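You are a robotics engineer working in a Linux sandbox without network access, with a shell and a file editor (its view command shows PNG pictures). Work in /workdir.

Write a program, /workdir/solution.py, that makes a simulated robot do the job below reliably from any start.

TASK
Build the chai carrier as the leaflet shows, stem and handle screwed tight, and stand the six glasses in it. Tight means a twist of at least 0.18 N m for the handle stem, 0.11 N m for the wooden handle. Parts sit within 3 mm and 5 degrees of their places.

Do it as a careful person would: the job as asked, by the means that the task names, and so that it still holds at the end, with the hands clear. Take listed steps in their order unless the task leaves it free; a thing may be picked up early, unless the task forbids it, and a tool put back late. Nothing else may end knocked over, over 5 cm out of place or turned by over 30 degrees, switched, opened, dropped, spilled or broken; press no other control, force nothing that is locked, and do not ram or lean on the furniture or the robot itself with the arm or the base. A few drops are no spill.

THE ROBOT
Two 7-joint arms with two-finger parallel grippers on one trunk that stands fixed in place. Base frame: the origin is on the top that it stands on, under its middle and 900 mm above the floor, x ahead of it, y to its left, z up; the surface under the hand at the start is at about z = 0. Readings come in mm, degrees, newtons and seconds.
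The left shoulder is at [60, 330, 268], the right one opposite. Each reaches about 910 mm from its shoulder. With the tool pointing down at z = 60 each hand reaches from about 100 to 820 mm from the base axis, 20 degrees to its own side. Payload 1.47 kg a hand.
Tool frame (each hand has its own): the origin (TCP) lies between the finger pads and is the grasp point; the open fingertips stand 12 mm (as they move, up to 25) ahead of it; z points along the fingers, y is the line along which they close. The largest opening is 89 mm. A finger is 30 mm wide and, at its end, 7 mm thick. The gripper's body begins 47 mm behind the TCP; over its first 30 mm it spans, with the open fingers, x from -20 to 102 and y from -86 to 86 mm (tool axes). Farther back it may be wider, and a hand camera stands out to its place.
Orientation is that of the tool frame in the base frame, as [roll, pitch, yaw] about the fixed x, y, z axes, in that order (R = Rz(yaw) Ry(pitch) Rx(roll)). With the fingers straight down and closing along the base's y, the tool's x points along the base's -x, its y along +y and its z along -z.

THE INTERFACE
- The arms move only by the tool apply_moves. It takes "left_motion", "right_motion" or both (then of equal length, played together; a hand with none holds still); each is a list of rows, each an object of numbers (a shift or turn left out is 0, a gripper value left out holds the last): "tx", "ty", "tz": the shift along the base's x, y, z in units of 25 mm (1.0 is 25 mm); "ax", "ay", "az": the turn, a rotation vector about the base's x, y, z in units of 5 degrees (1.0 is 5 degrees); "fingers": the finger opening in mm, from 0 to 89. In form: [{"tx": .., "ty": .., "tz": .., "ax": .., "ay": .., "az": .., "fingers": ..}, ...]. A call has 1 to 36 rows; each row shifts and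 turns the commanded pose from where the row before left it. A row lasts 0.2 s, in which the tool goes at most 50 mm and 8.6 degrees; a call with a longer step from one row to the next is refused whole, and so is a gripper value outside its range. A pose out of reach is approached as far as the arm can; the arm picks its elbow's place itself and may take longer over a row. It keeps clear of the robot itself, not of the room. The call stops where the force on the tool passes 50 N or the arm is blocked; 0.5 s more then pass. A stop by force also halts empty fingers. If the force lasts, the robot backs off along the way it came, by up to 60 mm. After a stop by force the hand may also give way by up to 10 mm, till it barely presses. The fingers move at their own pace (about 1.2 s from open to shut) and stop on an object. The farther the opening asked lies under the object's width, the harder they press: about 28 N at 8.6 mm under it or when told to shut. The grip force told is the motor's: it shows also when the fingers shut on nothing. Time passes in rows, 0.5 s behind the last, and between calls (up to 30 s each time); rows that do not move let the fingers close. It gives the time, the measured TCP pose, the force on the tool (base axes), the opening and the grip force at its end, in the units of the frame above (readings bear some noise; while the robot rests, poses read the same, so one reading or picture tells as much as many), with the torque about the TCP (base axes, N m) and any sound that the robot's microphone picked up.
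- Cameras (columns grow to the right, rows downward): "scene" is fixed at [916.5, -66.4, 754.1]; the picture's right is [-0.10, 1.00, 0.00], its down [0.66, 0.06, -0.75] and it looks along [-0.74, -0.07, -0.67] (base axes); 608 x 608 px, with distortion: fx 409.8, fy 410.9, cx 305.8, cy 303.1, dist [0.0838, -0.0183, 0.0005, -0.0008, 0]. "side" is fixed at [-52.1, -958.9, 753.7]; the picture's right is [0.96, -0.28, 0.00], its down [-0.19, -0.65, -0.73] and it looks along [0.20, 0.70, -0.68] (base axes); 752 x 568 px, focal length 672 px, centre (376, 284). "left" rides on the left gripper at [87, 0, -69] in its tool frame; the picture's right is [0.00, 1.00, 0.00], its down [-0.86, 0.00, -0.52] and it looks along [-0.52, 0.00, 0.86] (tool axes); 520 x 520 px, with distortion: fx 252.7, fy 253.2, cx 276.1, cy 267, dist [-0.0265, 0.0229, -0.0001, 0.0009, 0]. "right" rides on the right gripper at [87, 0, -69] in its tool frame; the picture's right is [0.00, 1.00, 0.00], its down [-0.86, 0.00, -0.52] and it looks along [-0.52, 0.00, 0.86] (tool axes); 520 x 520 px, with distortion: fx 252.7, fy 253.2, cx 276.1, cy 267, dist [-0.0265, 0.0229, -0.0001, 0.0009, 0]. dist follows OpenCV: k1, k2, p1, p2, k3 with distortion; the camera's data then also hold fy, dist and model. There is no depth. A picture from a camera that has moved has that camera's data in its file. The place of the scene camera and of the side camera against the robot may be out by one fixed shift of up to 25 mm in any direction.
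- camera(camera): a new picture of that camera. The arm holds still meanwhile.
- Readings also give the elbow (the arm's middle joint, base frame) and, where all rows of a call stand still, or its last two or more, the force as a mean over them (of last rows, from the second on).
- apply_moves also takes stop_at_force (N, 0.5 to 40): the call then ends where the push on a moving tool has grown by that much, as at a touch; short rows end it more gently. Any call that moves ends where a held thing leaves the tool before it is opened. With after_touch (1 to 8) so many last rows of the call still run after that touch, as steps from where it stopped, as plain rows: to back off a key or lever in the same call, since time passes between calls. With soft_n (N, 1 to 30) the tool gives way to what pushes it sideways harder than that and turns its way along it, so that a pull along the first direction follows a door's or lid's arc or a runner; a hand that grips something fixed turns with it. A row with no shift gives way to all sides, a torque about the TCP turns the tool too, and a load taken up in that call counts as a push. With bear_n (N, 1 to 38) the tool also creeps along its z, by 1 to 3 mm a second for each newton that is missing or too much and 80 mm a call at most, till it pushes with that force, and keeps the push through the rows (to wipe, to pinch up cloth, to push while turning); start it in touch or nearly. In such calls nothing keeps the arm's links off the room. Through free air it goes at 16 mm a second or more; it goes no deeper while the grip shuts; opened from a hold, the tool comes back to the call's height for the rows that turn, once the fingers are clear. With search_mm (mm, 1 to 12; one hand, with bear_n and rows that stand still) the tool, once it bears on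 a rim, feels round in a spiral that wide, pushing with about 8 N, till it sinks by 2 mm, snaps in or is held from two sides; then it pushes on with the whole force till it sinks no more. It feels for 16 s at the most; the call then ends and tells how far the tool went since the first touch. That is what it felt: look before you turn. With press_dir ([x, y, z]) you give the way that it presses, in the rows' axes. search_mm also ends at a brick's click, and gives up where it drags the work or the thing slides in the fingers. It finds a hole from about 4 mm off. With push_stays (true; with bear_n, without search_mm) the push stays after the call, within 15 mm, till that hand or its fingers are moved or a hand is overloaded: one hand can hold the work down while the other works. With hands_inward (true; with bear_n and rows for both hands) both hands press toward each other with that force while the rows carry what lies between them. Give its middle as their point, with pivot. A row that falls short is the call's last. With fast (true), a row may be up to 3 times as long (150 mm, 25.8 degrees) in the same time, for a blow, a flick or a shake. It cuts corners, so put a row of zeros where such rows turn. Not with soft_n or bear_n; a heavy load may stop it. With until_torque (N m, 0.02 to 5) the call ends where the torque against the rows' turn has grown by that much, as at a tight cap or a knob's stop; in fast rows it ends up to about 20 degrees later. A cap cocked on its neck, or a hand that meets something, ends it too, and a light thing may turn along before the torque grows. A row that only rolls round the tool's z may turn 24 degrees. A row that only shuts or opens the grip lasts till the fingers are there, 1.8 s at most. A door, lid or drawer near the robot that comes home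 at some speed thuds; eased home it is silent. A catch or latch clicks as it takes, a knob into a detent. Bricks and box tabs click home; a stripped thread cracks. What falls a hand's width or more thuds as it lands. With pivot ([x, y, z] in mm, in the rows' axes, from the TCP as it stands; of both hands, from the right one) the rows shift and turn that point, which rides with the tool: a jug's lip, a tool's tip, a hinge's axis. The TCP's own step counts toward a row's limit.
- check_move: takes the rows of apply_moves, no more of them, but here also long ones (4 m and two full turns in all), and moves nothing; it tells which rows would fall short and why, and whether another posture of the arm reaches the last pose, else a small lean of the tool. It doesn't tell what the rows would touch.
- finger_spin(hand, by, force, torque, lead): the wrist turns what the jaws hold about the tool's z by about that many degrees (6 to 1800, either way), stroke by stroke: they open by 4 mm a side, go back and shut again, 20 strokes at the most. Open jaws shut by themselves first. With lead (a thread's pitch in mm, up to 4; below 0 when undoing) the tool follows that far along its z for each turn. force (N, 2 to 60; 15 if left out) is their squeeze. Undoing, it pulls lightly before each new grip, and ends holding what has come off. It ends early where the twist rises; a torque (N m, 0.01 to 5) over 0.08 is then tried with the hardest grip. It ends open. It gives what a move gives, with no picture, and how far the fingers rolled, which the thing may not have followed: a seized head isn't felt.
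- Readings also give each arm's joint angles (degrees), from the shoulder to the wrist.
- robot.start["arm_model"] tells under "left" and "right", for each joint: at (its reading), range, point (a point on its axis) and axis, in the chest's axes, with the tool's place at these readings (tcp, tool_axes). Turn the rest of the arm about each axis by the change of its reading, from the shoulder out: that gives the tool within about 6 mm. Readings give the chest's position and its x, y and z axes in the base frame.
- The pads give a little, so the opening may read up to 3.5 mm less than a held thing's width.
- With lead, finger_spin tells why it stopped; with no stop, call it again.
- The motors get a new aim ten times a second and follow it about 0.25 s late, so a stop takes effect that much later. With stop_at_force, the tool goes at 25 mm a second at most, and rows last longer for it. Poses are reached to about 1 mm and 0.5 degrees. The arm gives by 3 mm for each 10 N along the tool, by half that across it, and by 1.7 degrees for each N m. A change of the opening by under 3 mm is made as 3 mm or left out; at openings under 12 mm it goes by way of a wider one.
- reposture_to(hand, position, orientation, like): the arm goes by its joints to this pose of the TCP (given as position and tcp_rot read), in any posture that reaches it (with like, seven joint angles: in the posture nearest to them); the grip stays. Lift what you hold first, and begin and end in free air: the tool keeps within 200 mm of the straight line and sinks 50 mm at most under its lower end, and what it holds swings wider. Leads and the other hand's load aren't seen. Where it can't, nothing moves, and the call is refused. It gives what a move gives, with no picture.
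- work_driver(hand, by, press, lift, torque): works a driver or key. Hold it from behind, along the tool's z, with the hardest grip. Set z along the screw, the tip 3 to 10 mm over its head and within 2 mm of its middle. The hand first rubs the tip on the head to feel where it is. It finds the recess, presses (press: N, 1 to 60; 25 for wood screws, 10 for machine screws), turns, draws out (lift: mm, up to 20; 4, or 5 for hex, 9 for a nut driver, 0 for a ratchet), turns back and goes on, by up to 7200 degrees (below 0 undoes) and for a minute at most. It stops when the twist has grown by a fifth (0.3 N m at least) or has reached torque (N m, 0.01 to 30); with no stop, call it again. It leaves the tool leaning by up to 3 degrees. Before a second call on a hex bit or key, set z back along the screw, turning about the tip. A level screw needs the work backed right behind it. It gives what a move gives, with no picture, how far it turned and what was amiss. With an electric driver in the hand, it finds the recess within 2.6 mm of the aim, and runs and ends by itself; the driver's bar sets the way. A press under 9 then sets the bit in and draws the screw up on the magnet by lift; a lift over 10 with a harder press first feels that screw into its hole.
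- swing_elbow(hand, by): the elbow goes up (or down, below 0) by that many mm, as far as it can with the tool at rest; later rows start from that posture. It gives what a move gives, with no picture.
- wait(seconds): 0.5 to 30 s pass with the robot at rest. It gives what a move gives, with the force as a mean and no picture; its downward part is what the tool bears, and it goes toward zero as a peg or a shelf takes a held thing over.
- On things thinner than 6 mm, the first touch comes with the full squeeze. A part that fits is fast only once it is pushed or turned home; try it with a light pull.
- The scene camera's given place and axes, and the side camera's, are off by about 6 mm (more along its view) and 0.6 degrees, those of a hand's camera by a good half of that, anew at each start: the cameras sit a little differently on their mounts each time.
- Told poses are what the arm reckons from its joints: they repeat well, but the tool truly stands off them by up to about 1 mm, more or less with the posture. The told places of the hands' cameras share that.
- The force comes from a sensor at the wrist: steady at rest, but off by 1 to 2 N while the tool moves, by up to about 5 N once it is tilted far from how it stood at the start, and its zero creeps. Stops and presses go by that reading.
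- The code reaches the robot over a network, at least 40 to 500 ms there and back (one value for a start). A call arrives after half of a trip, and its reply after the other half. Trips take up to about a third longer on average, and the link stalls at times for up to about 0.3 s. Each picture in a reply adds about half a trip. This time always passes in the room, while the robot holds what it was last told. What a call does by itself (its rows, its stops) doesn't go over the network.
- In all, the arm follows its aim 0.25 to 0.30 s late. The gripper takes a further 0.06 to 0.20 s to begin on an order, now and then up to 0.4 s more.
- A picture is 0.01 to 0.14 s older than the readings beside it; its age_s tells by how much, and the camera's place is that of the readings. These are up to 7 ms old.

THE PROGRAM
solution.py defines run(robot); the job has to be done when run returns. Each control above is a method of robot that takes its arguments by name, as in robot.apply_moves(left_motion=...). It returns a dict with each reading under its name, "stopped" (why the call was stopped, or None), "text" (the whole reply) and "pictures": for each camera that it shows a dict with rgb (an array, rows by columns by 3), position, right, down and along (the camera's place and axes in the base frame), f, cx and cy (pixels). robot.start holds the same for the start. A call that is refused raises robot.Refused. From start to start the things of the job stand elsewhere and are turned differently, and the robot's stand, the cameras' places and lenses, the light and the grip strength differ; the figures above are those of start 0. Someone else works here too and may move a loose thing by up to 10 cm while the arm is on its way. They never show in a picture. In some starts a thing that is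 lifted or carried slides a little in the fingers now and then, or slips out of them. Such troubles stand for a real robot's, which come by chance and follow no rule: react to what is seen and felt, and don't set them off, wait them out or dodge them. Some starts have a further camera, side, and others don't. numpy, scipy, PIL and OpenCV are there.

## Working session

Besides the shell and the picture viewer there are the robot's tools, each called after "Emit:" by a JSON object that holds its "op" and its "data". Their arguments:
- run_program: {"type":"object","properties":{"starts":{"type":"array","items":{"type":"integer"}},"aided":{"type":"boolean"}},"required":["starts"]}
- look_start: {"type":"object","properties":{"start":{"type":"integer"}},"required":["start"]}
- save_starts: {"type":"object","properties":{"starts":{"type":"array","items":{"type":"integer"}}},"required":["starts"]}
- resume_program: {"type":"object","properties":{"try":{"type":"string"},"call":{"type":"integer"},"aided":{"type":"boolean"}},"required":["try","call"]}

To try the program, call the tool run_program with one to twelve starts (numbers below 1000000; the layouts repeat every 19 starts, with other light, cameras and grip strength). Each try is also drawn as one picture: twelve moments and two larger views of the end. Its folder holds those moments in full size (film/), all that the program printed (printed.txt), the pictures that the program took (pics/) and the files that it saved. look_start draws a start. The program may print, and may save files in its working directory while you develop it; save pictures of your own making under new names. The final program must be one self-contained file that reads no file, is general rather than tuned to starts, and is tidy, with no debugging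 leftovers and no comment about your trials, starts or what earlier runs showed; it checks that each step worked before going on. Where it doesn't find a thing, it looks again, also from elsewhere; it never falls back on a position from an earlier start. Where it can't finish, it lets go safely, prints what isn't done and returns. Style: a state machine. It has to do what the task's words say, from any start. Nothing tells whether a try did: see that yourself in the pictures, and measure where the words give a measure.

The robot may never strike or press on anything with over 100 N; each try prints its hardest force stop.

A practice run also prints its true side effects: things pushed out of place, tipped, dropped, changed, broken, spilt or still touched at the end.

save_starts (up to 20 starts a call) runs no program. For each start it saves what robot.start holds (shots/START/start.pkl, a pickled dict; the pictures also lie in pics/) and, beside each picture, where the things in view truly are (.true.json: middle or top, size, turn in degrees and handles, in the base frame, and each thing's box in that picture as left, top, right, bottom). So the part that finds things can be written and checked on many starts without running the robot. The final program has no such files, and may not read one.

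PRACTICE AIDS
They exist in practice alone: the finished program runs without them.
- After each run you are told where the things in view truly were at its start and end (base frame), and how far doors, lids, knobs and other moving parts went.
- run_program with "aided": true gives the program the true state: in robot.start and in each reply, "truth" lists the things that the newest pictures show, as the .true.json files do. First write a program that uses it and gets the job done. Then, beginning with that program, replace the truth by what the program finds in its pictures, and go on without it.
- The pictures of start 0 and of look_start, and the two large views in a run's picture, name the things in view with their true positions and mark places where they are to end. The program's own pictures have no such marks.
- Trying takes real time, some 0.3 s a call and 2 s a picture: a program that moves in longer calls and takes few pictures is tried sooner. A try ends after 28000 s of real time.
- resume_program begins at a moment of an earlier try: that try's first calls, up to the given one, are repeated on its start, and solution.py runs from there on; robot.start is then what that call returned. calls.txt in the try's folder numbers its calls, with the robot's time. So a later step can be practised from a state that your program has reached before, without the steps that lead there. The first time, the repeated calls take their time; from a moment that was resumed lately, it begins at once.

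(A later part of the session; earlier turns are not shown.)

View /tmp/m.png

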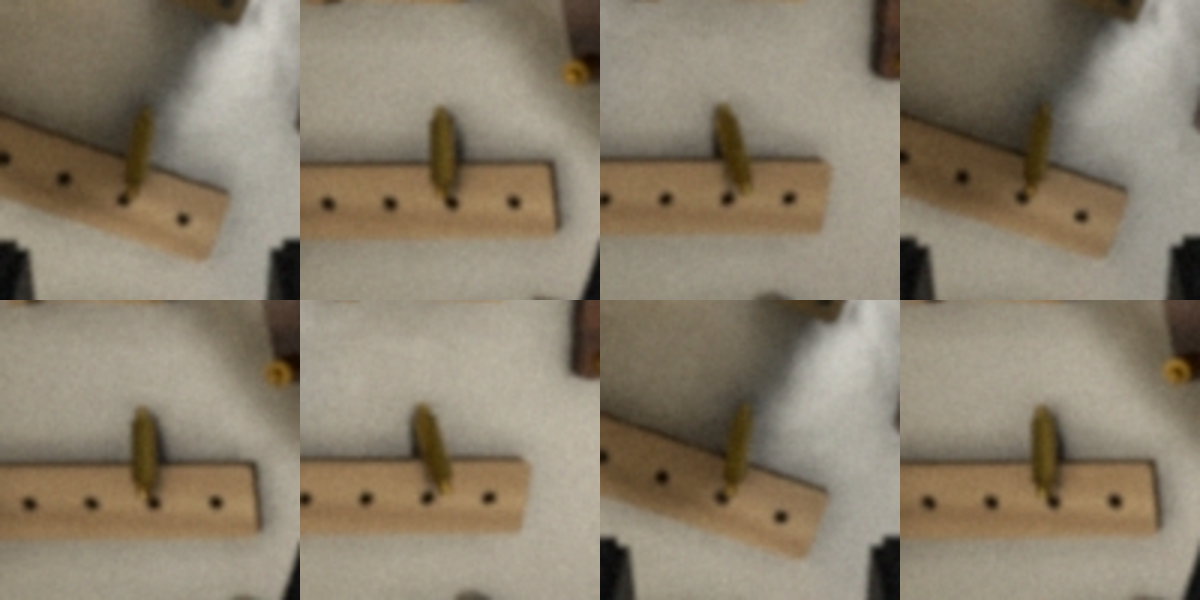

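```bash
cd /workdir; ls; wc -l src/*.py; md5sum solution.py; ls dev; cat /tmp/ed.py
```

```text
build.sh
dev
pics
runs
shots
solution.py
src
start0
tools_truth.py
   73 src/a_head.py
  172 src/b_things.py
   98 src/c_body.py
  275 src/d_arm.py
  218 src/e_view.py
  190 src/f_plan.py
  194 src/g_eyes.py
  282 src/h_hands.py
  227 src/i_job.py
 1729 total
54f0f891939ff7746dabfbcf9e15ea26  solution.py
base.py
body.py
c1.py
c2.py
c3.py
c4.py
c5.py
c6.py
cam.py
dry.py
e1.py
e10.py
e11.py
e12.py
e13.py
e14.py
e15.py
e2.py
e3.py
e4.py
e5.py
e6.py
e7.py
e8.py
e9.py
f2.py
f3.py
feas.py
fit0.py
g1.py
gl.py
gl2.py
hy.py
k1.py
k2.py
k3.py
k4.py
kin.py
layouts.py
log.sh
meas.py
meas2.py
off.py
old_job.py
ov.py
pecks.py
pecks2.py
seat.py
sheet.py
show.py
src_023
src_031
src_035
src_036
src_038
src_044
src_045
sv.py
tip.py
tiph.py
tr.sh
v1.py
v10.py
v11.py
v12.py
v13.py
v14.py
v15.py
v2.py
v3.py
v4.py
v5.py
v6.py
v7.py
v8.py
v9.py
why.py
x_drop.py
x_fall.py
x_hd.py
x_log.py
x_odd.py
x_onbase.py
x_oracle.py
x_rep.py
x_res.py
x_short.py
x_time.py
x_truth.py
import sys
def sub(f,a,b):
    p='/workdir/src/'+f; s=open(p).read()
    assert s.count(a)==1,(f,s.count(a),a[:60]); open(p,'w').write(s.replace(a,b))
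```

```bash
cd /workdir; cat src/a_head.py src/b_things.py src/c_body.py
```

```text
"""Builds the chai carrier: pillars, rack, stem, six glasses, wooden handle.

Lengths are in mm, angles in degrees, poses are 4 x 4 matrices in the base frame.
"""
from collections import namedtuple
from contextlib import suppress
from copy import copy

import cv2
import numpy as np
from scipy.ndimage import gaussian_filter, map_coordinates
from scipy.sparse.csgraph import dijkstra
from scipy.spatial.transform import Rotation

UP = np.array([0., 0., 1.])


class Trouble(Exception):
    """A step did not work out; the state machine looks again and goes on."""


class Refusal(Trouble):
    """A move could not be begun."""


# ---------------------------------------------------------------- poses

def shift(x=0., y=0., z=0.):
    pose = np.eye(4)
    pose[:3, 3] = x, y, z
    return pose


def turn(x=0., y=0., z=0.):
    """The pose of a rotation vector."""
    pose = np.eye(4)
    pose[:3, :3] = Rotation.from_rotvec([x, y, z], degrees=True).as_matrix()
    return pose


def tool(yaw, lean=0.):
    """Fingers down; a positive lean raises the camera's side of the hand."""
    return turn(z=yaw) @ turn(y=lean + 180)


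def inverse(pose):
    return np.linalg.inv(pose)


def apply(pose, points):
    """Maps points by one pose, or by each pose of a stack."""
    return points @ np.swapaxes(pose[..., :3, :3], -1, -2) + pose[..., None, :3, 3]


def heading(vector):
    return np.degrees(np.arctan2(vector[1], vector[0]))


def roll_pitch_yaw(pose):
    yaw = heading(pose[:, 0])
    rest = turn(z=-yaw) @ pose
    return np.array([heading((rest[1, 1], -rest[1, 2])), heading((rest[0, 0], -rest[2, 0])), yaw])


def norm(vectors):
    return np.linalg.norm(vectors, axis=-1)


def circle(count):
    angles = np.arange(count) * 2 * np.pi / count
    return np.c_[np.cos(angles), np.sin(angles), np.zeros(count)]


# ---------------------------------------------------------------- the things

# A piece is a rectangle round the z axis, widened by a radius that changes with the height above the thing's foot.
Piece = namedtuple('Piece', 'heights radii material length width', defaults=(None, 0, 0))
SHAPES = {
    'base': [Piece((0, 16), (0, 0), 'teak', 130, 84), Piece((16, 78), (4, 4), 'brass')],
    'rack': [Piece((0, 6), (0, 0), 'pine', 130, 84)],
    'deck': [Piece((56, 62), (0, 0), 'pine', 130, 84)],  # the rack on its pillars, measured from the base's foot
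    'pillar': [Piece((10, 50), (7, 7), 'brass'), Piece((50, 60), (4, 4), 'brass'), Piece((0, 10), (4, 4), 'brass')],
    'stem': [Piece((0, 4), (13.5, 13.5), 'brass'), Piece((4, 58), (8.5, 8.5), 'brass'),
             Piece((58, 78), (12, 12), 'brass'), Piece((78, 90), (3.5, 3.5), 'brass')],
    'handle': [Piece((14, 15.6, 19.5, 26.5, 30.4, 32), (.5, 4, 5.5, 5.5, 4, .5), 'teak', 4.5, 34),
               Piece((0, 14), (12, 12), 'brass')],
    'glass': [Piece((0, 85), (20, 29), 'glass')],
    'brim': [Piece((84, 85), (29, 29), 'veil')],  # what shows best of a glass in the rack
    'rest': [Piece((0, 20), (0, 0), length=50, width=98)],
    'board': [Piece((0, 16), (0, 0), length=32, width=25)],
    'zone': [Piece((0, 100), (75, 75))],
    'column': [Piece((0, 14), (63, 63)), Piece((14, 270), (46, 46))],
    'mast': [Piece((0, 70), (46, 46)), Piece((70, 112), (0, 0), length=62, width=26), Piece((112, 800), (22, 22))],
}
PLATES = 'base', 'rack', 'deck'
CORNERS = np.array([(x, y, 16.) for x in (-118, 118) for y in (-72, 72)])
PADS = np.array([(x, y, 16.) for x in (0, -78, 78) for y in (-44, 44)])
# Where the feet of the parts belong on the base, in the leaflet's order.
SEATS = {'pillar': CORNERS - 10 * UP, 'rack': [56 * UP], 'stem': [62 * UP], 'glass': PADS, 'handle': [140 * UP]}
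TWISTS = {'stem': .18, 'handle': .11}  # N m that count as tight
BOARD = 16  # the top of the board that the pillars and the handle come on
# For a thing on its side: how high its middle lies, where that is on its axis, and how far the axis dips.
LYING = {'pillar': (7, 30, 0), 'stem': (12.8, 45, 1.2), 'glass': (24.4, 42.5, -6), 'handle': (10.8, 23, 3)}


def lying(kind, place, direction):
    """The pose of a thing that lies with its middle over the place, its axis this way and its x axis upward."""
    height, middle, dip = LYING[kind]
    return shift(place[0], place[1], height) @ turn(z=direction + 180) @ turn(y=-90 - dip) @ shift(z=-middle)


def rims(piece, count=24):
    """Points round a piece at each of its heights."""
    ring = circle(count)
    corners = np.clip(ring * (1.5 + 2 * max(piece.radii)), -1, 1) * (piece.length, piece.width, 0)
    return np.concatenate([corners + radius * ring + height * UP for height, radius in zip(piece.heights, piece.radii)])


class Thing:
    def __init__(self, kind, pose, pads=PADS):
        self.kind, self.pose, self.pieces = kind, pose, SHAPES[kind]
        self.pads = pads  # for a plate: where pads or open holes show on it
        self.points = np.concatenate([rims(piece) for piece in self.pieces])
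        self.seat = None  # its pose on the base, once it is built in
        self.turned, self.tight = 0., False  # for the parts that are screwed on
        self.taken_back = False  # whether a hand has tried to put it back

    @property
    def place(self):
        return self.pose[:3, 3]

    @property
    def middle(self):
        return self.place + self.pose[:3, 2] * self.points[:, 2].max() / 2

    @property
    def upright(self):
        return self.pose[2, 2] > .9

    def likenesses(self, pose):
        """The poses in which the thing looks as it does in this one."""
        round_about = pose[2, 2] > .9 and self.kind not in ('rack', 'handle')
        ends = [pose, pose @ shift(z=60) @ turn(x=180)] if self.kind == 'pillar' and not round_about else [pose]
        return [end @ turn(z=angle) for end in ends for angle in range(0, 360, 15 if round_about else 180)]

    def distance(self, points):
        """How far each point lies outside the thing."""
        x, y, z = np.moveaxis((points - self.place) @ self.pose[:3, :3], -1, 0)
        nearest = np.inf
        for heights, radii, _, length, width in self.pieces:
            flat = box_distance(abs(x) - length, abs(y) - width) - np.interp(z, heights, radii)
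            nearest = np.minimum(nearest, box_distance(flat, np.maximum(heights[0] - z, z - heights[-1])))
        return nearest


def box_distance(a, b):
    return np.hypot(np.maximum(a, 0), np.maximum(b, 0)) + np.minimum(np.maximum(a, b), 0)


class World:
    """What is known of the table: the things on it, and how far out it is free."""

    AMPLE = 50
    OVER_ALL = 340  # a TCP height that clears all that stands on the table

    def __init__(self):
        self.things = []
        self.edge = 400.
        self.leeway = 25  # how far the hand may reach in among the other things behind the edge

    def all(self, kind):
        return [thing for thing in self.things if thing.kind == kind]

    def one(self, kind):
        found = self.all(kind)
        if not found:
            raise Trouble(f'the {kind} was not found')
        return found[0]

    def loose(self, *kinds):
        return [thing for thing in self.things if thing.kind in kinds and thing.seat is None]

    def built(self, kind):
        return [thing for thing in self.all(kind) if thing.seat is not None]

    def open_seats(self, kind):
        """The poses on the base where a part of this kind is still wanted."""
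        return [shift(*place) for place in SEATS[kind]
                if all(norm(place - thing.seat[:3, 3]) > 20 for thing in self.built(kind))]

    def due(self):
        """The kind of part that the leaflet asks for next, if any."""
        for kind in SEATS:
            if self.open_seats(kind) or kind in TWISTS and not self.one(kind).tight:
                return kind
        return None

    def carrier(self):
        return [thing for thing in self.things if thing.kind == 'base' or thing.seat is not None]

    def top(self):
        """The plate of the carrier that shows from above."""
        return Thing('deck' if self.built('rack') else 'base', self.one('base').pose,
                     [seat[:3, 3] for seat in self.open_seats('glass')])

    def move(self, thing, pose):
        thing.pose = pose
        if thing.kind == 'base':
            for part in self.things:
                if part.seat is not None:
                    part.pose = pose @ part.seat

    def ground(self, places, kind):
        """Places on the table, raised onto the flat things that stand there and that this kind would show on."""
        heights = np.zeros(places.shape[:-1])
        for flat in self.all('board') + self.all('base') + self.all('rack'):
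            slab = flat.pieces[0]
            if slab.material != SHAPES[kind][0].material:
                top = flat.place[2] + slab.heights[-1]
                heights = np.maximum(heights, top * (flat.distance(places + (top - 1) * UP) < 0))
        return places + heights[..., None] * UP

    def beyond(self, poses):
        """How far poses lie out among the other things, where only a part that has rolled away can be."""
        return np.maximum(poses[..., 0, 3] - self.edge, 0)

    def room(self, centres, radii, ignore=()):
        """The least gap between each set of balls and the things."""
        gaps = np.full(centres.shape[:-1], 2. * self.AMPLE)
        low = centres[..., 2] - radii < 200 + self.AMPLE
        points, nearest = centres[low], gaps[low]
        for thing in self.things:
            if thing not in ignore:
                near = norm(points - thing.place) < norm(thing.points).max() + 2 * self.AMPLE
                nearest[near] = np.minimum(nearest[near], thing.distance(points[near]))
        gaps[low] = nearest
        return np.minimum((gaps - radii).min(-1), self.AMPLE)

    def margin(self, centres, radii):
        """The least gap to the part of the table behind the parts, where the leaflet and other things stand."""
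        x, z = centres[..., 0], centres[..., 2]
        gaps = np.minimum(box_distance(self.edge + 45 - x, z - 290), box_distance(self.edge + 20 - x, z - 45))
        return np.minimum((gaps - radii).min(-1), self.AMPLE)


# ---------------------------------------------------------------- the robot's body

def fingertip(opening):
    """How far the fingertips stand ahead of the TCP."""
    return np.sqrt(55 ** 2 - (opening / 2 - 9) ** 2) - 30


def hand_balls(opening):
    """Balls (x, y, z, radius) that fill the gripper, in the tool frame."""
    tip, half = fingertip(opening), opening / 2
    balls = [(0, y, -67, 23) for y in (-31, 0, 31)] + [(0, y, -105, 33) for y in (-18, 18)]
    balls += [(0, 0, -140, 42), (0, 0, -180, 42), (0, 42, -172, 14), (-42, 0, -96, 19), (58, 0, -105, 14),
              (90, 0, -78, 23)]
    for side in (-1, 1):
        balls += [(0, side * (half + 15), tip - 50, 16), (0, side * (half + 30), tip - 70, 18)]
        balls += [(x * (15.5 - r), side * (half + r), tip - back, r)
                  for back, r in ((4, 4), (17, 4.5), (31, 5.5)) for x in (-1, 0, 1)]
    return np.array(balls, float)


class Chain:
    """Kinematics and bulk of one arm, for stacks of postures."""

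    def __init__(self, model, chest):
        self.rest = np.array(model['at'], float)
        self.low, self.high = np.array(model['range'], float).T
        self.points = np.array(model['point'], float) + chest
        self.axes = np.array(model['axis'], float) / norm(model['axis'])[:, None]
        self.tcp = shift(*(np.array(model['tcp']) + chest))
        self.tcp[:3, :3] = Rotation.from_matrix(np.transpose(model['tool_axes'])).as_matrix()
        self.shoulder, self.side = self.points[0], np.sign(self.axes[0, 2])
        self.twists = np.zeros((7, 4, 4))
        self.twists[:, :3, :3] = [np.cross(np.eye(3), axis) for axis in self.axes]
        self.twists[:, :3, 3] = np.cross(self.points, self.axes)
        _, across2, upper, across4, fore, across6, along = self.axes * self.side
        shoulder, elbow, wrist, flange = self.points[[1, 3, 5, 6]]
        balls = [(0, shoulder - 15 * across2, 52), (0, shoulder - 15 * across2 - 60 * UP, 50),
                 (1, shoulder + 68 * across2, 47), (1, shoulder + 68 * across2 + 80 * upper, 45),
                 (1, shoulder + 30 * across2 + 130 * upper, 45), (1, shoulder + 175 * upper, 46),
                 (2, shoulder + 235 * upper, 46), (2, elbow + 30 * across4, 47), (3, elbow - 55 * across4, 45),
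                 (3, wrist - 275 * fore - 25 * across4, 45), (3, wrist - 210 * fore, 44),
                 (4, wrist - 150 * fore, 42), (4, wrist - 95 * fore - 35 * across6, 38),
                 (4, wrist - 50 * fore - 55 * across6, 34), (4, wrist - 55 * across6, 35),
                 (5, wrist, 42), (5, flange - 100 * along, 43), (5, flange - 60 * along, 42)]
        self.links, self.centres, self.radii = (np.array(column) for column in zip(*balls))

    def frames(self, postures):
        angles = np.radians(postures - self.rest)[..., None, None]
        frames = np.eye(4) + np.sin(angles) * self.twists + (1 - np.cos(angles)) * (self.twists @ self.twists)
        for joint in range(1, 7):
            frames[:, joint] = frames[:, joint - 1] @ frames[:, joint]
        return frames

    def poses(self, postures):
        return self.frames(postures)[:, 6] @ self.tcp

    def balls(self, postures):
        return apply(self.frames(postures)[:, self.links], self.centres[:, None])[:, :, 0]

    def solve(self, poses, postures, rounds=30):
        """The postures next to the given ones that reach the poses, and which of them do."""
        low, high, held = self.low + 4, self.high - 4, np.zeros(postures.shape, bool)
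        low[6], high[6] = -180, 180
        for _ in range(rounds):
            frames = self.frames(postures)
            now = frames[:, 6] @ self.tcp
            spin = Rotation.from_matrix(poses[:, :3, :3] @ now[:, :3, :3].swapaxes(1, 2)).as_rotvec()
            miss = np.c_[(poses - now)[:, :3, 3] / 300, spin]
            axes = (frames[..., :3, :3] @ self.axes[..., None])[..., 0]
            levers = now[:, None, :3, 3] - apply(frames, self.points[:, None])[:, :, 0]
            gain = np.concatenate([np.cross(axes, levers) / 300, axes], 2)
            gain[held] *= .2
            step = gain @ np.linalg.solve(gain.swapaxes(1, 2) @ gain + 1e-3 * np.eye(6), miss[..., None])
            step = np.degrees(step[..., 0]) * np.where(held, .2, 1)
            postures = postures + step / np.maximum(1, abs(step).max(1, keepdims=True) / 25)
            postures[:, 6] = (postures[:, 6] + 180) % 360 - 180
            postures, held = np.clip(postures, low, high), (postures < low + 1) | (postures > high - 1)
        return postures, (norm(miss) < .002) & (abs(postures[:, 6]) < self.high[6] - 5)

    def seeds(self, poses):
        """First guesses for each pose: the elbow up or swung out, the wrist plain or turned."""
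        shapes = [(0, 0, 0, 120, 0, 60, 0), (35, 0, -45, 130, -30, 60, 0), (-35, 0, 45, 130, 30, 60, 0),
                  (0, -10, 0, 150, 70, 70, 0), (0, -10, 0, 150, -70, 70, 0)]
        seeds = np.tile(np.array(shapes, float), (len(poses), 1, 1))
        wrists = poses[:, :3, 3] - 247 * poses[:, :3, 2] - self.shoulder
        seeds[..., 0] += self.side * heading(wrists.T)[:, None]
        tools = self.poses(seeds.reshape(-1, 7)).reshape(len(poses), -1, 4, 4)
        seeds[..., 6] = np.sign(self.axes[6] @ self.tcp[:3, 2]) * heading((inverse(tools) @ poses[:, None])[..., 0].T).T
        return seeds

    def strain(self, postures):
        """The cost of a posture: twisted, near a joint's end, or near a singularity."""
        room = np.minimum(postures - self.low, self.high - postures)
        return (abs(postures) @ [.02, 0, .1, 0, .08, 0, .01] + np.maximum(0, 16 - room).sum(1)
                + np.maximum(0, 22 - postures[:, 5]) + np.maximum(0, 45 - postures[:, 3])
                + 2 * np.maximum(0, postures[:, 0] - 115))
```

```bash
cd /workdir; cat src/d_arm.py src/e_view.py
```

```text
# ---------------------------------------------------------------- moving an arm

Station = namedtuple('Station', 'cost pose hover posture')
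Station.__doc__ = 'A tool pose that is reached straight down from a hover pose, held in this posture.'


class Arm(Chain):
    PARK = np.array([-88., -30, 0, 125, 0, 85, 0])
    TRAVEL_GAPS = 25, 10, 4  # kept between stations, in the order of clearance()

    def __init__(self, robot, name, readings, world):
        super().__init__(robot.start['arm_model'][name], np.array(robot.start['chest position']))
        self.robot, self.name, self.readings, self.world = robot, name, readings, world
        self.aim = self.pose  # the commanded pose, which is steadier than the measured one
        self.load = self.grip = None
        self.hold = np.eye(4)  # the load's pose in the tool frame
        self.mount = np.eye(4)  # how the camera sits against its told place
        self.other = None
        self.barred = []  # postures that the hand did not get to or down from
        self.random = np.random.default_rng(0)
        self.trunk = [Thing('mast', shift())]
        self.trunk += [Thing('column', shift(self.shoulder[0], side * self.shoulder[1])) for side in (-1, 1)]

    def read(self, name):
        return np.array(self.readings[f'{self.name}_{name}'], float)

    @property
    def pose(self):
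        pose = shift(*self.read('position'))
        pose[:3, :3] = Rotation.from_euler('xyz', self.read('tcp_rot'), degrees=True).as_matrix()
        return pose

    @property
    def posture(self):
        return self.read('joint angles')

    @property
    def opening(self):
        return float(self.read('gripper_width'))

    @property
    def torque(self):
        return self.read('torque')

    @property
    def force(self):
        return self.read('wrist_force')

    @property
    def push(self):
        """The upward force on the tool."""
        return self.force[2]

    def holds(self):
        """Whether the fingers are still on the load."""
        return abs(self.opening - self.grip.width) < 5

    # Planning

    def bulk(self, opening, load=None, hold=None):
        """The balls of the hand and of what it holds."""
        balls = hand_balls(opening)
        if load is None:
            return balls
        return np.r_[balls, np.c_[apply(hold, load.points), np.zeros(len(load.points))]]

    def clearance(self, postures, bulk, ignore, partner=PARK):
        """For each posture the gaps to the things and the table, to the far clutter, and to the robot itself.

        The last is what is left over after the distances that the robot insists on. Partner is the other arm's posture.
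        """
        own, moving = self.balls(postures), self.links >= 4
        centres = np.concatenate([own[:, moving], apply(self.poses(postures), bulk[:, :3])], 1)
        radii = np.r_[self.radii[moving], bulk[:, 3]]
        room = np.minimum(self.world.room(centres, radii, ignore), (centres[..., 2] - radii).min(1))
        body = [(part.distance(centres) - radii - (38 if part.kind == 'column' else 14) * (radii > 0)).min(1) - 1
                for part in self.trunk]
        inner, fore, outer = self.links <= 1, (self.links == 3) | (self.links == 4), self.links >= 2
        keep = np.r_[np.where(self.links[moving] == 4, 36, 20), np.full(len(bulk), 20)]
        body.append(ball_gap(centres, radii + keep, own[:, inner], self.radii[inner]))
        hand = np.r_[np.zeros(moving.sum(), bool), bulk[:, 2] > -145]
        body.append(ball_gap(centres[:, hand], radii[hand] + 14, own[:, fore], self.radii[fore]))
        other, other_hand = self.other, hand_balls(self.other.opening)
        others = np.concatenate([other.balls(partner[None]), apply(other.poses(partner[None]), other_hand[:, :3])], 1)
        body.append(ball_gap(np.concatenate([centres, own[:, outer]], 1), np.r_[radii, self.radii[outer]] + 48,
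                             others, np.r_[other.radii, other_hand[:, 3]]))
        return np.c_[room, self.world.margin(centres, radii), np.min(body, 0)]

    def berth(self, thing):
        """The shift that takes a thing well off the arms' columns before it is lifted past them."""
        ways = np.concatenate([apply(thing.pose, thing.points) - column.place for column in self.trunk[1:]])[:, :2]
        way = ways[norm(ways).argmin()]
        return shift(*way * max(0, 92 / norm(way) - 1))

    def stations(self, poses, costs, bulk, ignore, height):
        """The stations for those poses that can be reached from the hover height, cheapest first."""
        poses, shares = np.array(poses), np.array([0, .06, .15, .27, .4, .6, .8, 1])
        lines, beyond = np.repeat(poses[:, None], len(shares), 1), self.world.beyond(poses)
        lines[..., 2, 3] += np.outer(np.maximum(np.where(beyond, World.OVER_ALL, height) - poses[:, 2, 3], 0), shares)
        hand, leeway = bulk[bulk[:, 3] > 0], self.world.leeway
        centres, radii = apply(lines, hand[:, :3]), 1.15 * hand[:, 3]
        room = self.world.room(centres, radii, ignore).min(1)
        margin = self.world.margin(centres, radii).min(1) + beyond
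        costs = costs + 120 / (2 + np.maximum(room, 0)) + .5 * np.maximum(0, 20 - margin) + 2 * np.maximum(0, -margin)
        index = np.flatnonzero((room > 1) & (margin > -leeway) & ((centres[:, 0, :, 2] - radii).min(1) > .5))
        if not len(index):
            return []
        seeds = self.seeds(poses[index])
        index = np.repeat(index, seeds.shape[1])
        postures, extra = seeds.reshape(-1, 7), np.zeros(len(index))
        for level in (0, 2, 4, 5, 6, 7):
            before = postures
            postures, good = self.solve(lines[index, level], before, 6 if level else 30)
            if level:
                good &= abs(postures - before).max(1) < 30
            index, postures, extra = index[good], postures[good], extra[good]
            if not len(index):
                return []
            _, margin, body = self.clearance(postures, bulk, ignore).T
            wrist = self.world.room(self.balls(postures), self.radii, ignore)
            extra = np.maximum(extra, self.strain(postures) + np.maximum(0, 12 - body) + 8 * np.maximum(0, -body))
            good = (body > -12) & (wrist > 10) & (margin + beyond[index] > -leeway)
            index, postures, extra = index[good], postures[good], extra[good]
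            if not len(index):
                return []
        total = costs[index] + extra + .01 * abs(postures - self.posture).sum(1)
        for posture in self.barred:
            total += 150 * (abs(postures - posture).max(1) < 12)
        best = {}
        for row in np.argsort(total):
            best.setdefault(index[row], Station(total[row], poses[index[row]], lines[index[row], -1], postures[row]))
        return list(best.values())

    def route(self, goal, detour):
        """Postures that lead to the goal by straight, clear joint moves."""
        bulk, ignore = self.bulk(self.opening, self.load, self.hold), [self.load]
        ends = np.array([self.posture, goal])
        least = np.minimum(self.TRAVEL_GAPS, self.clearance(ends, bulk, ignore, self.other.posture).min(0) - 2)

        def clear(postures):
            return (self.clearance(postures, bulk, ignore, self.other.posture) > least).all(1)

        tucked = np.array([(swing, *shape, roll) for swing in np.linspace(*ends[:, 0], 3) for roll in ends[:, 6]
                           for shape in ((-30, 0, 125, 0, 85), (-60, 0, 150, 0, 90), (-10, 0, 100, 0, 90))])
        mix = self.random.dirichlet((.6, .6, .5), 200)
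        mix = mix[:, :2] @ ends + mix[:, 2:] * self.random.choice(tucked, 200)
        mix += self.random.normal(size=mix.shape) * self.random.random((200, 1)) * (25, 15, 15, 20, 25, 25, 50)
        mix = np.clip(mix, self.low + 8, self.high - 8)
        tucked, mix = tucked[clear(tucked)], mix[clear(mix)]
        nodes = np.r_[ends, tucked, mix]
        spans = norm((nodes[:, None] - nodes) * (1, 1, 1, 1, .6, .6, .25))
        lengths = spans + 15 + 50 * (np.arange(len(nodes)) >= len(nodes) - len(mix))
        lengths[:2, :2] *= not detour
        passed = set()
        for _ in range(400):
            lead = dijkstra(lengths, indices=1, return_predecessors=True)[1]
            path = [0]
            while lead[path[-1]] >= 0:
                path.append(lead[path[-1]])
            if len(path) == 1:
                break
            for a, b in zip(path, path[1:]):
                if (a, b) not in passed and not all(clear(np.linspace(nodes[a], nodes[b], count)).all()
                                                    for count in (9, 8 + int(spans[a, b] / 2))):
                    lengths[a, b] = lengths[b, a] = 0
                    break
                passed.add((a, b))
            else:
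                return nodes[path]
        raise Refusal(f'no free way for the {self.name} arm')

    def roll_room(self, sense):
        """How far the tool can roll from here: clockwise from above, or against it for a negative sense."""
        posture, bulk = self.posture[None], self.bulk(44)
        for angle in range(0, 360, 15):
            after, good = self.solve((self.aim @ turn(z=sense * (angle + 15)))[None], posture, 4)
            room, _, body = self.clearance(after, bulk, self.world.carrier())[0]
            if not good[0] or abs(after - posture).max() > 30 or room < 10 or body < -4:
                return angle
            posture = after
        return 360

    # Acting

    def call(self, control, **arguments):
        """Calls a control of the robot; returns why it stopped early, if it did."""
        try:
            reply = getattr(self.robot, control)(**arguments)
        except self.robot.Refused as refusal:
            raise Refusal(f'{control} was refused: {refusal}')
        self.readings.update(reply)
        return reply['stopped']

    def park(self):
        if abs(self.PARK - self.posture).max() > 10:
            self.travel(self.PARK)

    def travel(self, goal, pose=None):
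        """Goes through free air to a posture, by another way if the robot refuses one."""
        for refusals in range(5):
            path = self.route(goal, detour=refusals > 0)
            steps = np.concatenate([np.linspace(a, b, 2 + int(abs(b - a)[:7 if self.load else 6].max() / 70))[1:]
                                    for a, b in zip(path, path[1:])])
            poses = self.poses(steps)
            if pose is not None:
                poses[-1] = pose
            try:
                for posture, aim in zip(steps, poses):
                    self.reposture(posture, aim)
                return
            except Refusal:
                continue
        raise Refusal(f'the robot refuses every way for the {self.name} arm')

    def reposture(self, posture, pose):
        stopped = self.call('reposture_to', hand=self.name, position=pose[:3, 3].tolist(),
                            orientation=roll_pitch_yaw(pose).tolist(), like=posture.tolist())
        self.aim = self.pose if stopped else pose
        if stopped:
            raise Trouble(stopped)

    def rows(self, steps, pace, twist):
        """Rows through the steps, which are poses or finger openings, at so many mm and degrees a row."""
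        rows, last = [], self.aim
        for step in steps:
            if np.isscalar(step):
                rows.append({'fingers': float(step)})
                continue
            spin = Rotation.from_matrix(step[:3, :3] @ last[:3, :3].T).as_rotvec(degrees=True)
            way = (step - last)[:3, 3]
            count = 1 + int(max(norm(way) / pace, norm(spin) / twist) - .01)
            values = np.r_[way / 25, spin / 5] / count
            rows += [dict(zip(('tx', 'ty', 'tz', 'ax', 'ay', 'az'), values.tolist()))] * count
            last = step
        return rows, last

    def reaches(self, pose):
        reply = self.robot.check_move(**{f'{self.name}_motion': self.rows([pose], 30, 8)[0]})
        return 'fall short' not in reply['text']

    def glide(self, *steps, pace=30, twist=8, **options):
        """Moves the tool along straight lines; returns why it stopped early, if it did."""
        rows, goal = self.rows(steps, pace, twist)
        if self.world.beyond(goal):
            options = options or {'stop_at_force': 5}
        for first in range(0, len(rows), 36):
            stopped = self.call('apply_moves', **{f'{self.name}_motion': rows[first:first + 36]}, **options)
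            if stopped:
                break
        astray = norm((self.pose - goal)[:3, 3]) > 6
        self.aim = self.pose if stopped or astray else goal
        return stopped or ('the arm fell short' if astray else None)

    def move(self, *steps, **options):
        stopped = self.glide(*steps, **options)
        if stopped:
            raise Trouble(stopped)

    def rise(self, height, **options):
        """Goes straight up to at least this height, and out from among the other things."""
        height = World.OVER_ALL if self.world.beyond(self.aim) else height
        if height > self.aim[2, 3]:
            self.move(shift(z=height - self.aim[2, 3]) @ self.aim, **options)


def rolled(pose, angle, lead=0.):
    """Poses that roll a tool clockwise from above, sinking by the lead for each full turn."""
    return [pose @ turn(z=part) @ shift(z=lead * part / 360) for part in np.linspace(0, angle, 4)[1:]]


def ball_gap(centres, radii, others, other_radii):
    squares = (centres ** 2).sum(-1)[:, :, None] + (others ** 2).sum(-1)[:, None] - 2 * centres @ others.swapaxes(1, 2)
    return (np.sqrt(np.maximum(squares, 0)) - radii[:, None] - other_radii).min((1, 2))


# ---------------------------------------------------------------- pictures

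Sighting = namedtuple('Sighting', 'pose score seen')
Sighting.__doc__ = "A fitted pose, the contrast along the thing's outline there (0 to 1), and the share of it in view."


def ramp(values, none, full):
    return np.clip((values - none) / (full - none), 0, 1)


def materials(rgb):
    """How much each pixel looks like each material, judged by its hue against that of the table."""
    smooth = gaussian_filter(rgb.astype(float), (.7, .7, 0))
    red, green, blue = np.moveaxis(np.log(smooth + 4), -1, 0)
    warmth, tint = red - blue, green - (red + blue) / 2
    lit = (smooth.mean(2) > 50) & (smooth.max(2) < 235)
    lit[int(.8 * len(lit)):] = False
    table = lit & (abs(warmth - .2) < .35)
    for _ in range(3):
        white = np.median(warmth[table]), np.median(tint[table])
        table = lit & (abs(warmth - white[0]) < .15)
    warmth, tint = warmth - white[0], tint - white[1]
    brass = ramp(tint, .11, .24) * ramp(warmth, .25, .5)
    tint = tint - .14 * warmth
    return {'brass': brass,
            'teak': ramp(tint, -.025, -.1) * ramp(warmth, -.05, .1),
            'pine': ramp(warmth, .12, .48) * ramp(tint, -.09, -.04),
            'veil': 8 * (green - red) * (1 - brass),
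            'glass': ramp(tint, -.01, .06) * ramp(tint, .17, .12) * (1 - brass) * ramp(smooth.mean(2), 15, 30)}


def pick_out(image, pixels):
    return map_coordinates(image, (pixels[..., 1], pixels[..., 0]), order=1)


def paint(mask, polygon, value):
    cv2.fillPoly(mask, [np.round(polygon).astype(np.int32)], int(value))


class View:
    """A picture from a hand's camera, with the parts of it that the hand and its load leave open."""

    def __init__(self, picture, arm):
        self.arm, self.evidence = arm, materials(picture['rgb'])
        self.colours = gaussian_filter(np.moveaxis(picture['rgb'], -1, 0).astype(float), (0, .6, .6))
        self.told = shift(*picture['position'])
        self.told[:3, :3] = Rotation.from_matrix(np.c_[picture['right'], picture['down'], picture['along']]).as_matrix()
        self.focus = np.array([picture['f'], picture.get('fy', picture['f'])])
        self.centre = np.array([picture['cx'], picture['cy']])
        self.lens = picture.get('dist', np.zeros(5))
        self.past_hand = np.zeros(picture['rgb'].shape[:2], np.uint8)
        self.past_hand[4:int(.83 * len(self.past_hand)), 4:-4] = 1
        for finger in np.split(hand_balls(arm.opening)[11:], 2):
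            skin = finger[:, None, :3] + (finger[:, None, 3:] + 2) * np.r_[np.eye(3), -np.eye(3)]
            pixels = self.project(apply(arm.pose, skin.reshape(-1, 3)))
            paint(self.past_hand, cv2.convexHull(pixels.astype(np.float32)), 0)
        past_load = self.past([Thing(arm.load.kind, arm.pose @ arm.hold)] if arm.load else [])
        self.open = cv2.erode(self.past_hand & past_load, np.ones((9, 9), np.uint8))

    @property
    def pose(self):
        return self.told @ self.arm.mount

    def project(self, points):
        local = apply(inverse(self.pose), points)
        flat = np.clip(local[..., :2] / np.maximum(local[..., 2:], 5), -3, 3)
        k1, k2, p1, p2, k3 = self.lens
        square = np.minimum((flat ** 2).sum(-1, keepdims=True), 2.5)
        bent = flat * (1 + square * (k1 + square * (k2 + square * k3)) + 2 * flat @ [[p2], [p1]]) + square * (p2, p1)
        return bent * self.focus + self.centre

    def contours(self, thing):
        """The closed outlines of a thing from here, in its own frame: (points, material, whether it is a hole)."""
        eye = apply(inverse(thing.pose), self.pose[None, :3, 3])[0]
        if thing.kind in PLATES:
            return plate_contours(thing, eye)
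        contours = []
        for piece in thing.pieces:
            points = rims(piece)
            if thing.kind != 'pillar' or piece.heights[0] > 0 or not thing.upright or thing.place[2] > 10:
                pixels = self.project(apply(thing.pose, points))
                order = cv2.convexHull(pixels.astype(np.float32), returnPoints=False).ravel()
                order = np.r_[order, order[0]]
                way = np.r_[0, np.cumsum(norm(np.diff(pixels[order], axis=0)))]
                marks = np.linspace(0, way[-1], int(np.clip(way[-1] / 2, 12, 100)), endpoint=False)
                outline = np.transpose([np.interp(marks, way, axis) for axis in points[order].T])
                contours.append((outline, piece.material, False))
        return contours

    def past(self, things):
        """The part of the picture that the things don't cover."""
        mask = np.ones_like(self.past_hand)
        for thing in things:
            for points, _, hollow in self.contours(thing):
                paint(mask, self.project(apply(thing.pose, points)), hollow)
        return mask

    def without(self, things):
        view = copy(self)
        view.open = self.open & cv2.erode(self.past(things), np.ones((5, 5), np.uint8))
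        return view

    def edges(self, thing, reach, held=False):
        """Along the open part of the outline: points, pixels, outward normals, evidence profiles; and its share."""
        steps = np.arange(-reach - 3, reach + 3.1, .5)
        contours = self.contours(thing)
        outlines = [self.project(apply(thing.pose, points)) for points, _, _ in contours]
        parts, total = [], 0
        for (points, material, hollow), pixels in zip(contours, outlines):
            normals = outward(pixels) * (-1 if hollow else 1)
            keep = np.ones(len(points), bool)
            if thing.kind not in PLATES:
                for other in outlines:
                    if other is not pixels:
                        keep &= ((pixels[:, None] - other) * outward(other)).sum(-1).max(1) > .5
            total += keep.sum()
            keep &= pick_out(self.past_hand if held else self.open, pixels) > 0
            profiles = pick_out(self.evidence[material], (pixels[:, None] + steps[:, None] * normals[:, None])[keep])
            parts.append((points[keep], pixels[keep], normals[keep], profiles))
        points, pixels, normals, profiles = (np.concatenate(column) for column in zip(*parts))
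        return points, pixels, normals, profiles, len(points) / max(total, 1)

    def shows(self, thing):
        """The share of a thing's outline that is in view."""
        return self.edges(thing, 0)[4]

    def sharpen(self, pixels, normals):
        """Moves points that lie near an edge onto the steepest change of colour."""
        steps = np.arange(-2.25, 2.3, .5)
        profiles = np.array([pick_out(plane, pixels[:, None] + steps[:, None] * normals[:, None])
                             for plane in self.colours])
        change = (profiles[..., -2:] - profiles[..., :2]).sum(-1, keepdims=True)
        slopes = (np.diff(profiles) * change).sum(0)
        weights = np.maximum(slopes - .5 * slopes.max(1, keepdims=True), 1e-9)
        return pixels + (weights @ (steps[1:] - .25) / weights.sum(1))[:, None] * normals


def outward(pixels):
    """The outward normals of a closed outline."""
    along = np.roll(pixels, -1, 0) - np.roll(pixels, 1, 0)
    normals = along[:, ::-1] * (1, -1) / np.maximum(norm(along), 1e-6)[:, None]
    return normals * np.sign((normals * (pixels - pixels.mean(0))).sum())


def plate_contours(plate, eye):
    """The edge of a plate, its pads or holes, and on the deck the pillars' tips."""
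    (low, high), _, material, length, width = plate.pieces[0]

    def wall(points, normals, low=low, high=high):
        """A wall that faces the eye ends at its foot, any other at its top."""
        return points * (1, 1, 0) + UP * np.where(((eye - points) * normals).sum(1, keepdims=True) < 0, high, low)

    sides = []
    for normal, half, span in zip(circle(4), (length, width) * 2, (width, length) * 2):
        marks = np.linspace(6 - span, span - 6, span // 3)[:, None]
        sides.append(wall(half * normal + marks * np.cross(UP, normal), normal))
    contours, ring = [(np.concatenate(sides), material, False)], circle(36)
    contours += [(pad + 24 * ring if plate.kind == 'base' else wall(pad + 27 * ring, -ring), material, True)
                 for pad in plate.pads]
    if plate.kind == 'deck':
        contours += [(wall(corner + 4 * ring[::2], ring[::2], high, high + 4), 'brass', False) for corner in CORNERS]
    return contours


def steepest(profiles, reach):
    """Where each profile falls most, and by how much."""
    places = np.arange(-reach, reach + .1, .5)
    sums = np.cumsum(np.pad(profiles, ((0, 0), (1, 0))), 1)
    count = len(places)
    falls = (sums[:, 6:6 + count] - sums[:, :count] - sums[:, 13:] + sums[:, 7:7 + count]) / 6
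    best = (falls - .1 * abs(places) / (reach + 1)).argmax(1)
    peak = falls[np.arange(len(best)), best]
    weights = np.maximum(falls - .6 * peak[:, None], 1e-9) * (abs(places - places[best, None]) < 2.5)
    return (weights * places).sum(1) / weights.sum(1), peak


def fit(thing, views, reaches=(6, 3, 2), spread=(20, 20, 0, 0, 0, 20), frame=None, mount=False):
    """Moves a pose of the thing till its outline meets the edges in the views.

    The reaches say how many pixels away an edge is sought, round by round. The spread gives the expected shifts and
    turns, about the thing's middle or, for a held thing, the tool's frame. With mount, the camera's seat on the hand
    is fitted as well.
    """
    held, arm = frame is not None, views[0].arm
    frame = frame if held else shift(*thing.middle)
    spread = np.r_[spread, mount * np.array([4, 4, 4, .6, .6, .6])]
    free, own, trial = spread > 0, inverse(frame) @ thing.pose, Thing(thing.kind, thing.pose, thing.pads)

    def misses(shares):
        values = np.zeros(12)
        values[free] = shares * spread[free]
        trial.pose = frame @ shift(*values[:3]) @ turn(*values[3:6]) @ own
        if mount:
            arm.mount = shift(*values[6:9]) @ turn(*values[9:])
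        return np.concatenate([((view.project(apply(trial.pose, points)) - marks) * normals).sum(1)
                               for view, points, marks, normals in targets] + [[]])

    shares = np.zeros(free.sum())
    for reach in reaches:
        targets, weights = [], []
        for view in views:
            points, pixels, normals, profiles, _ = view.edges(trial, reach, held)
            offsets, falls = steepest(profiles, reach)
            marks = pixels + offsets[:, None] * normals
            targets.append((view, points, view.sharpen(marks, normals) if reach < 3 else marks, normals))
            weights.append(ramp(falls, .12, .6))
        weights = np.concatenate(weights)
        for _ in range(3):
            now = misses(shares)
            gain = np.transpose([(misses(shares + 1e-3 * step) - now) / 1e-3 for step in np.eye(len(shares))])
            trust = weights / (1 + (now / (.4 * reach)) ** 2)
            shares -= np.linalg.solve((gain.T * trust) @ gain + np.eye(len(shares)), gain.T @ (trust * now) + shares)
        misses(shares)
    profiles, shown = zip(*[view.edges(trial, 0, held)[3:] for view in views])
    falls = steepest(np.concatenate(profiles), 0)[1]
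    return Sighting(trial.pose, falls.sum() / max(len(falls), 15), max(shown))
```

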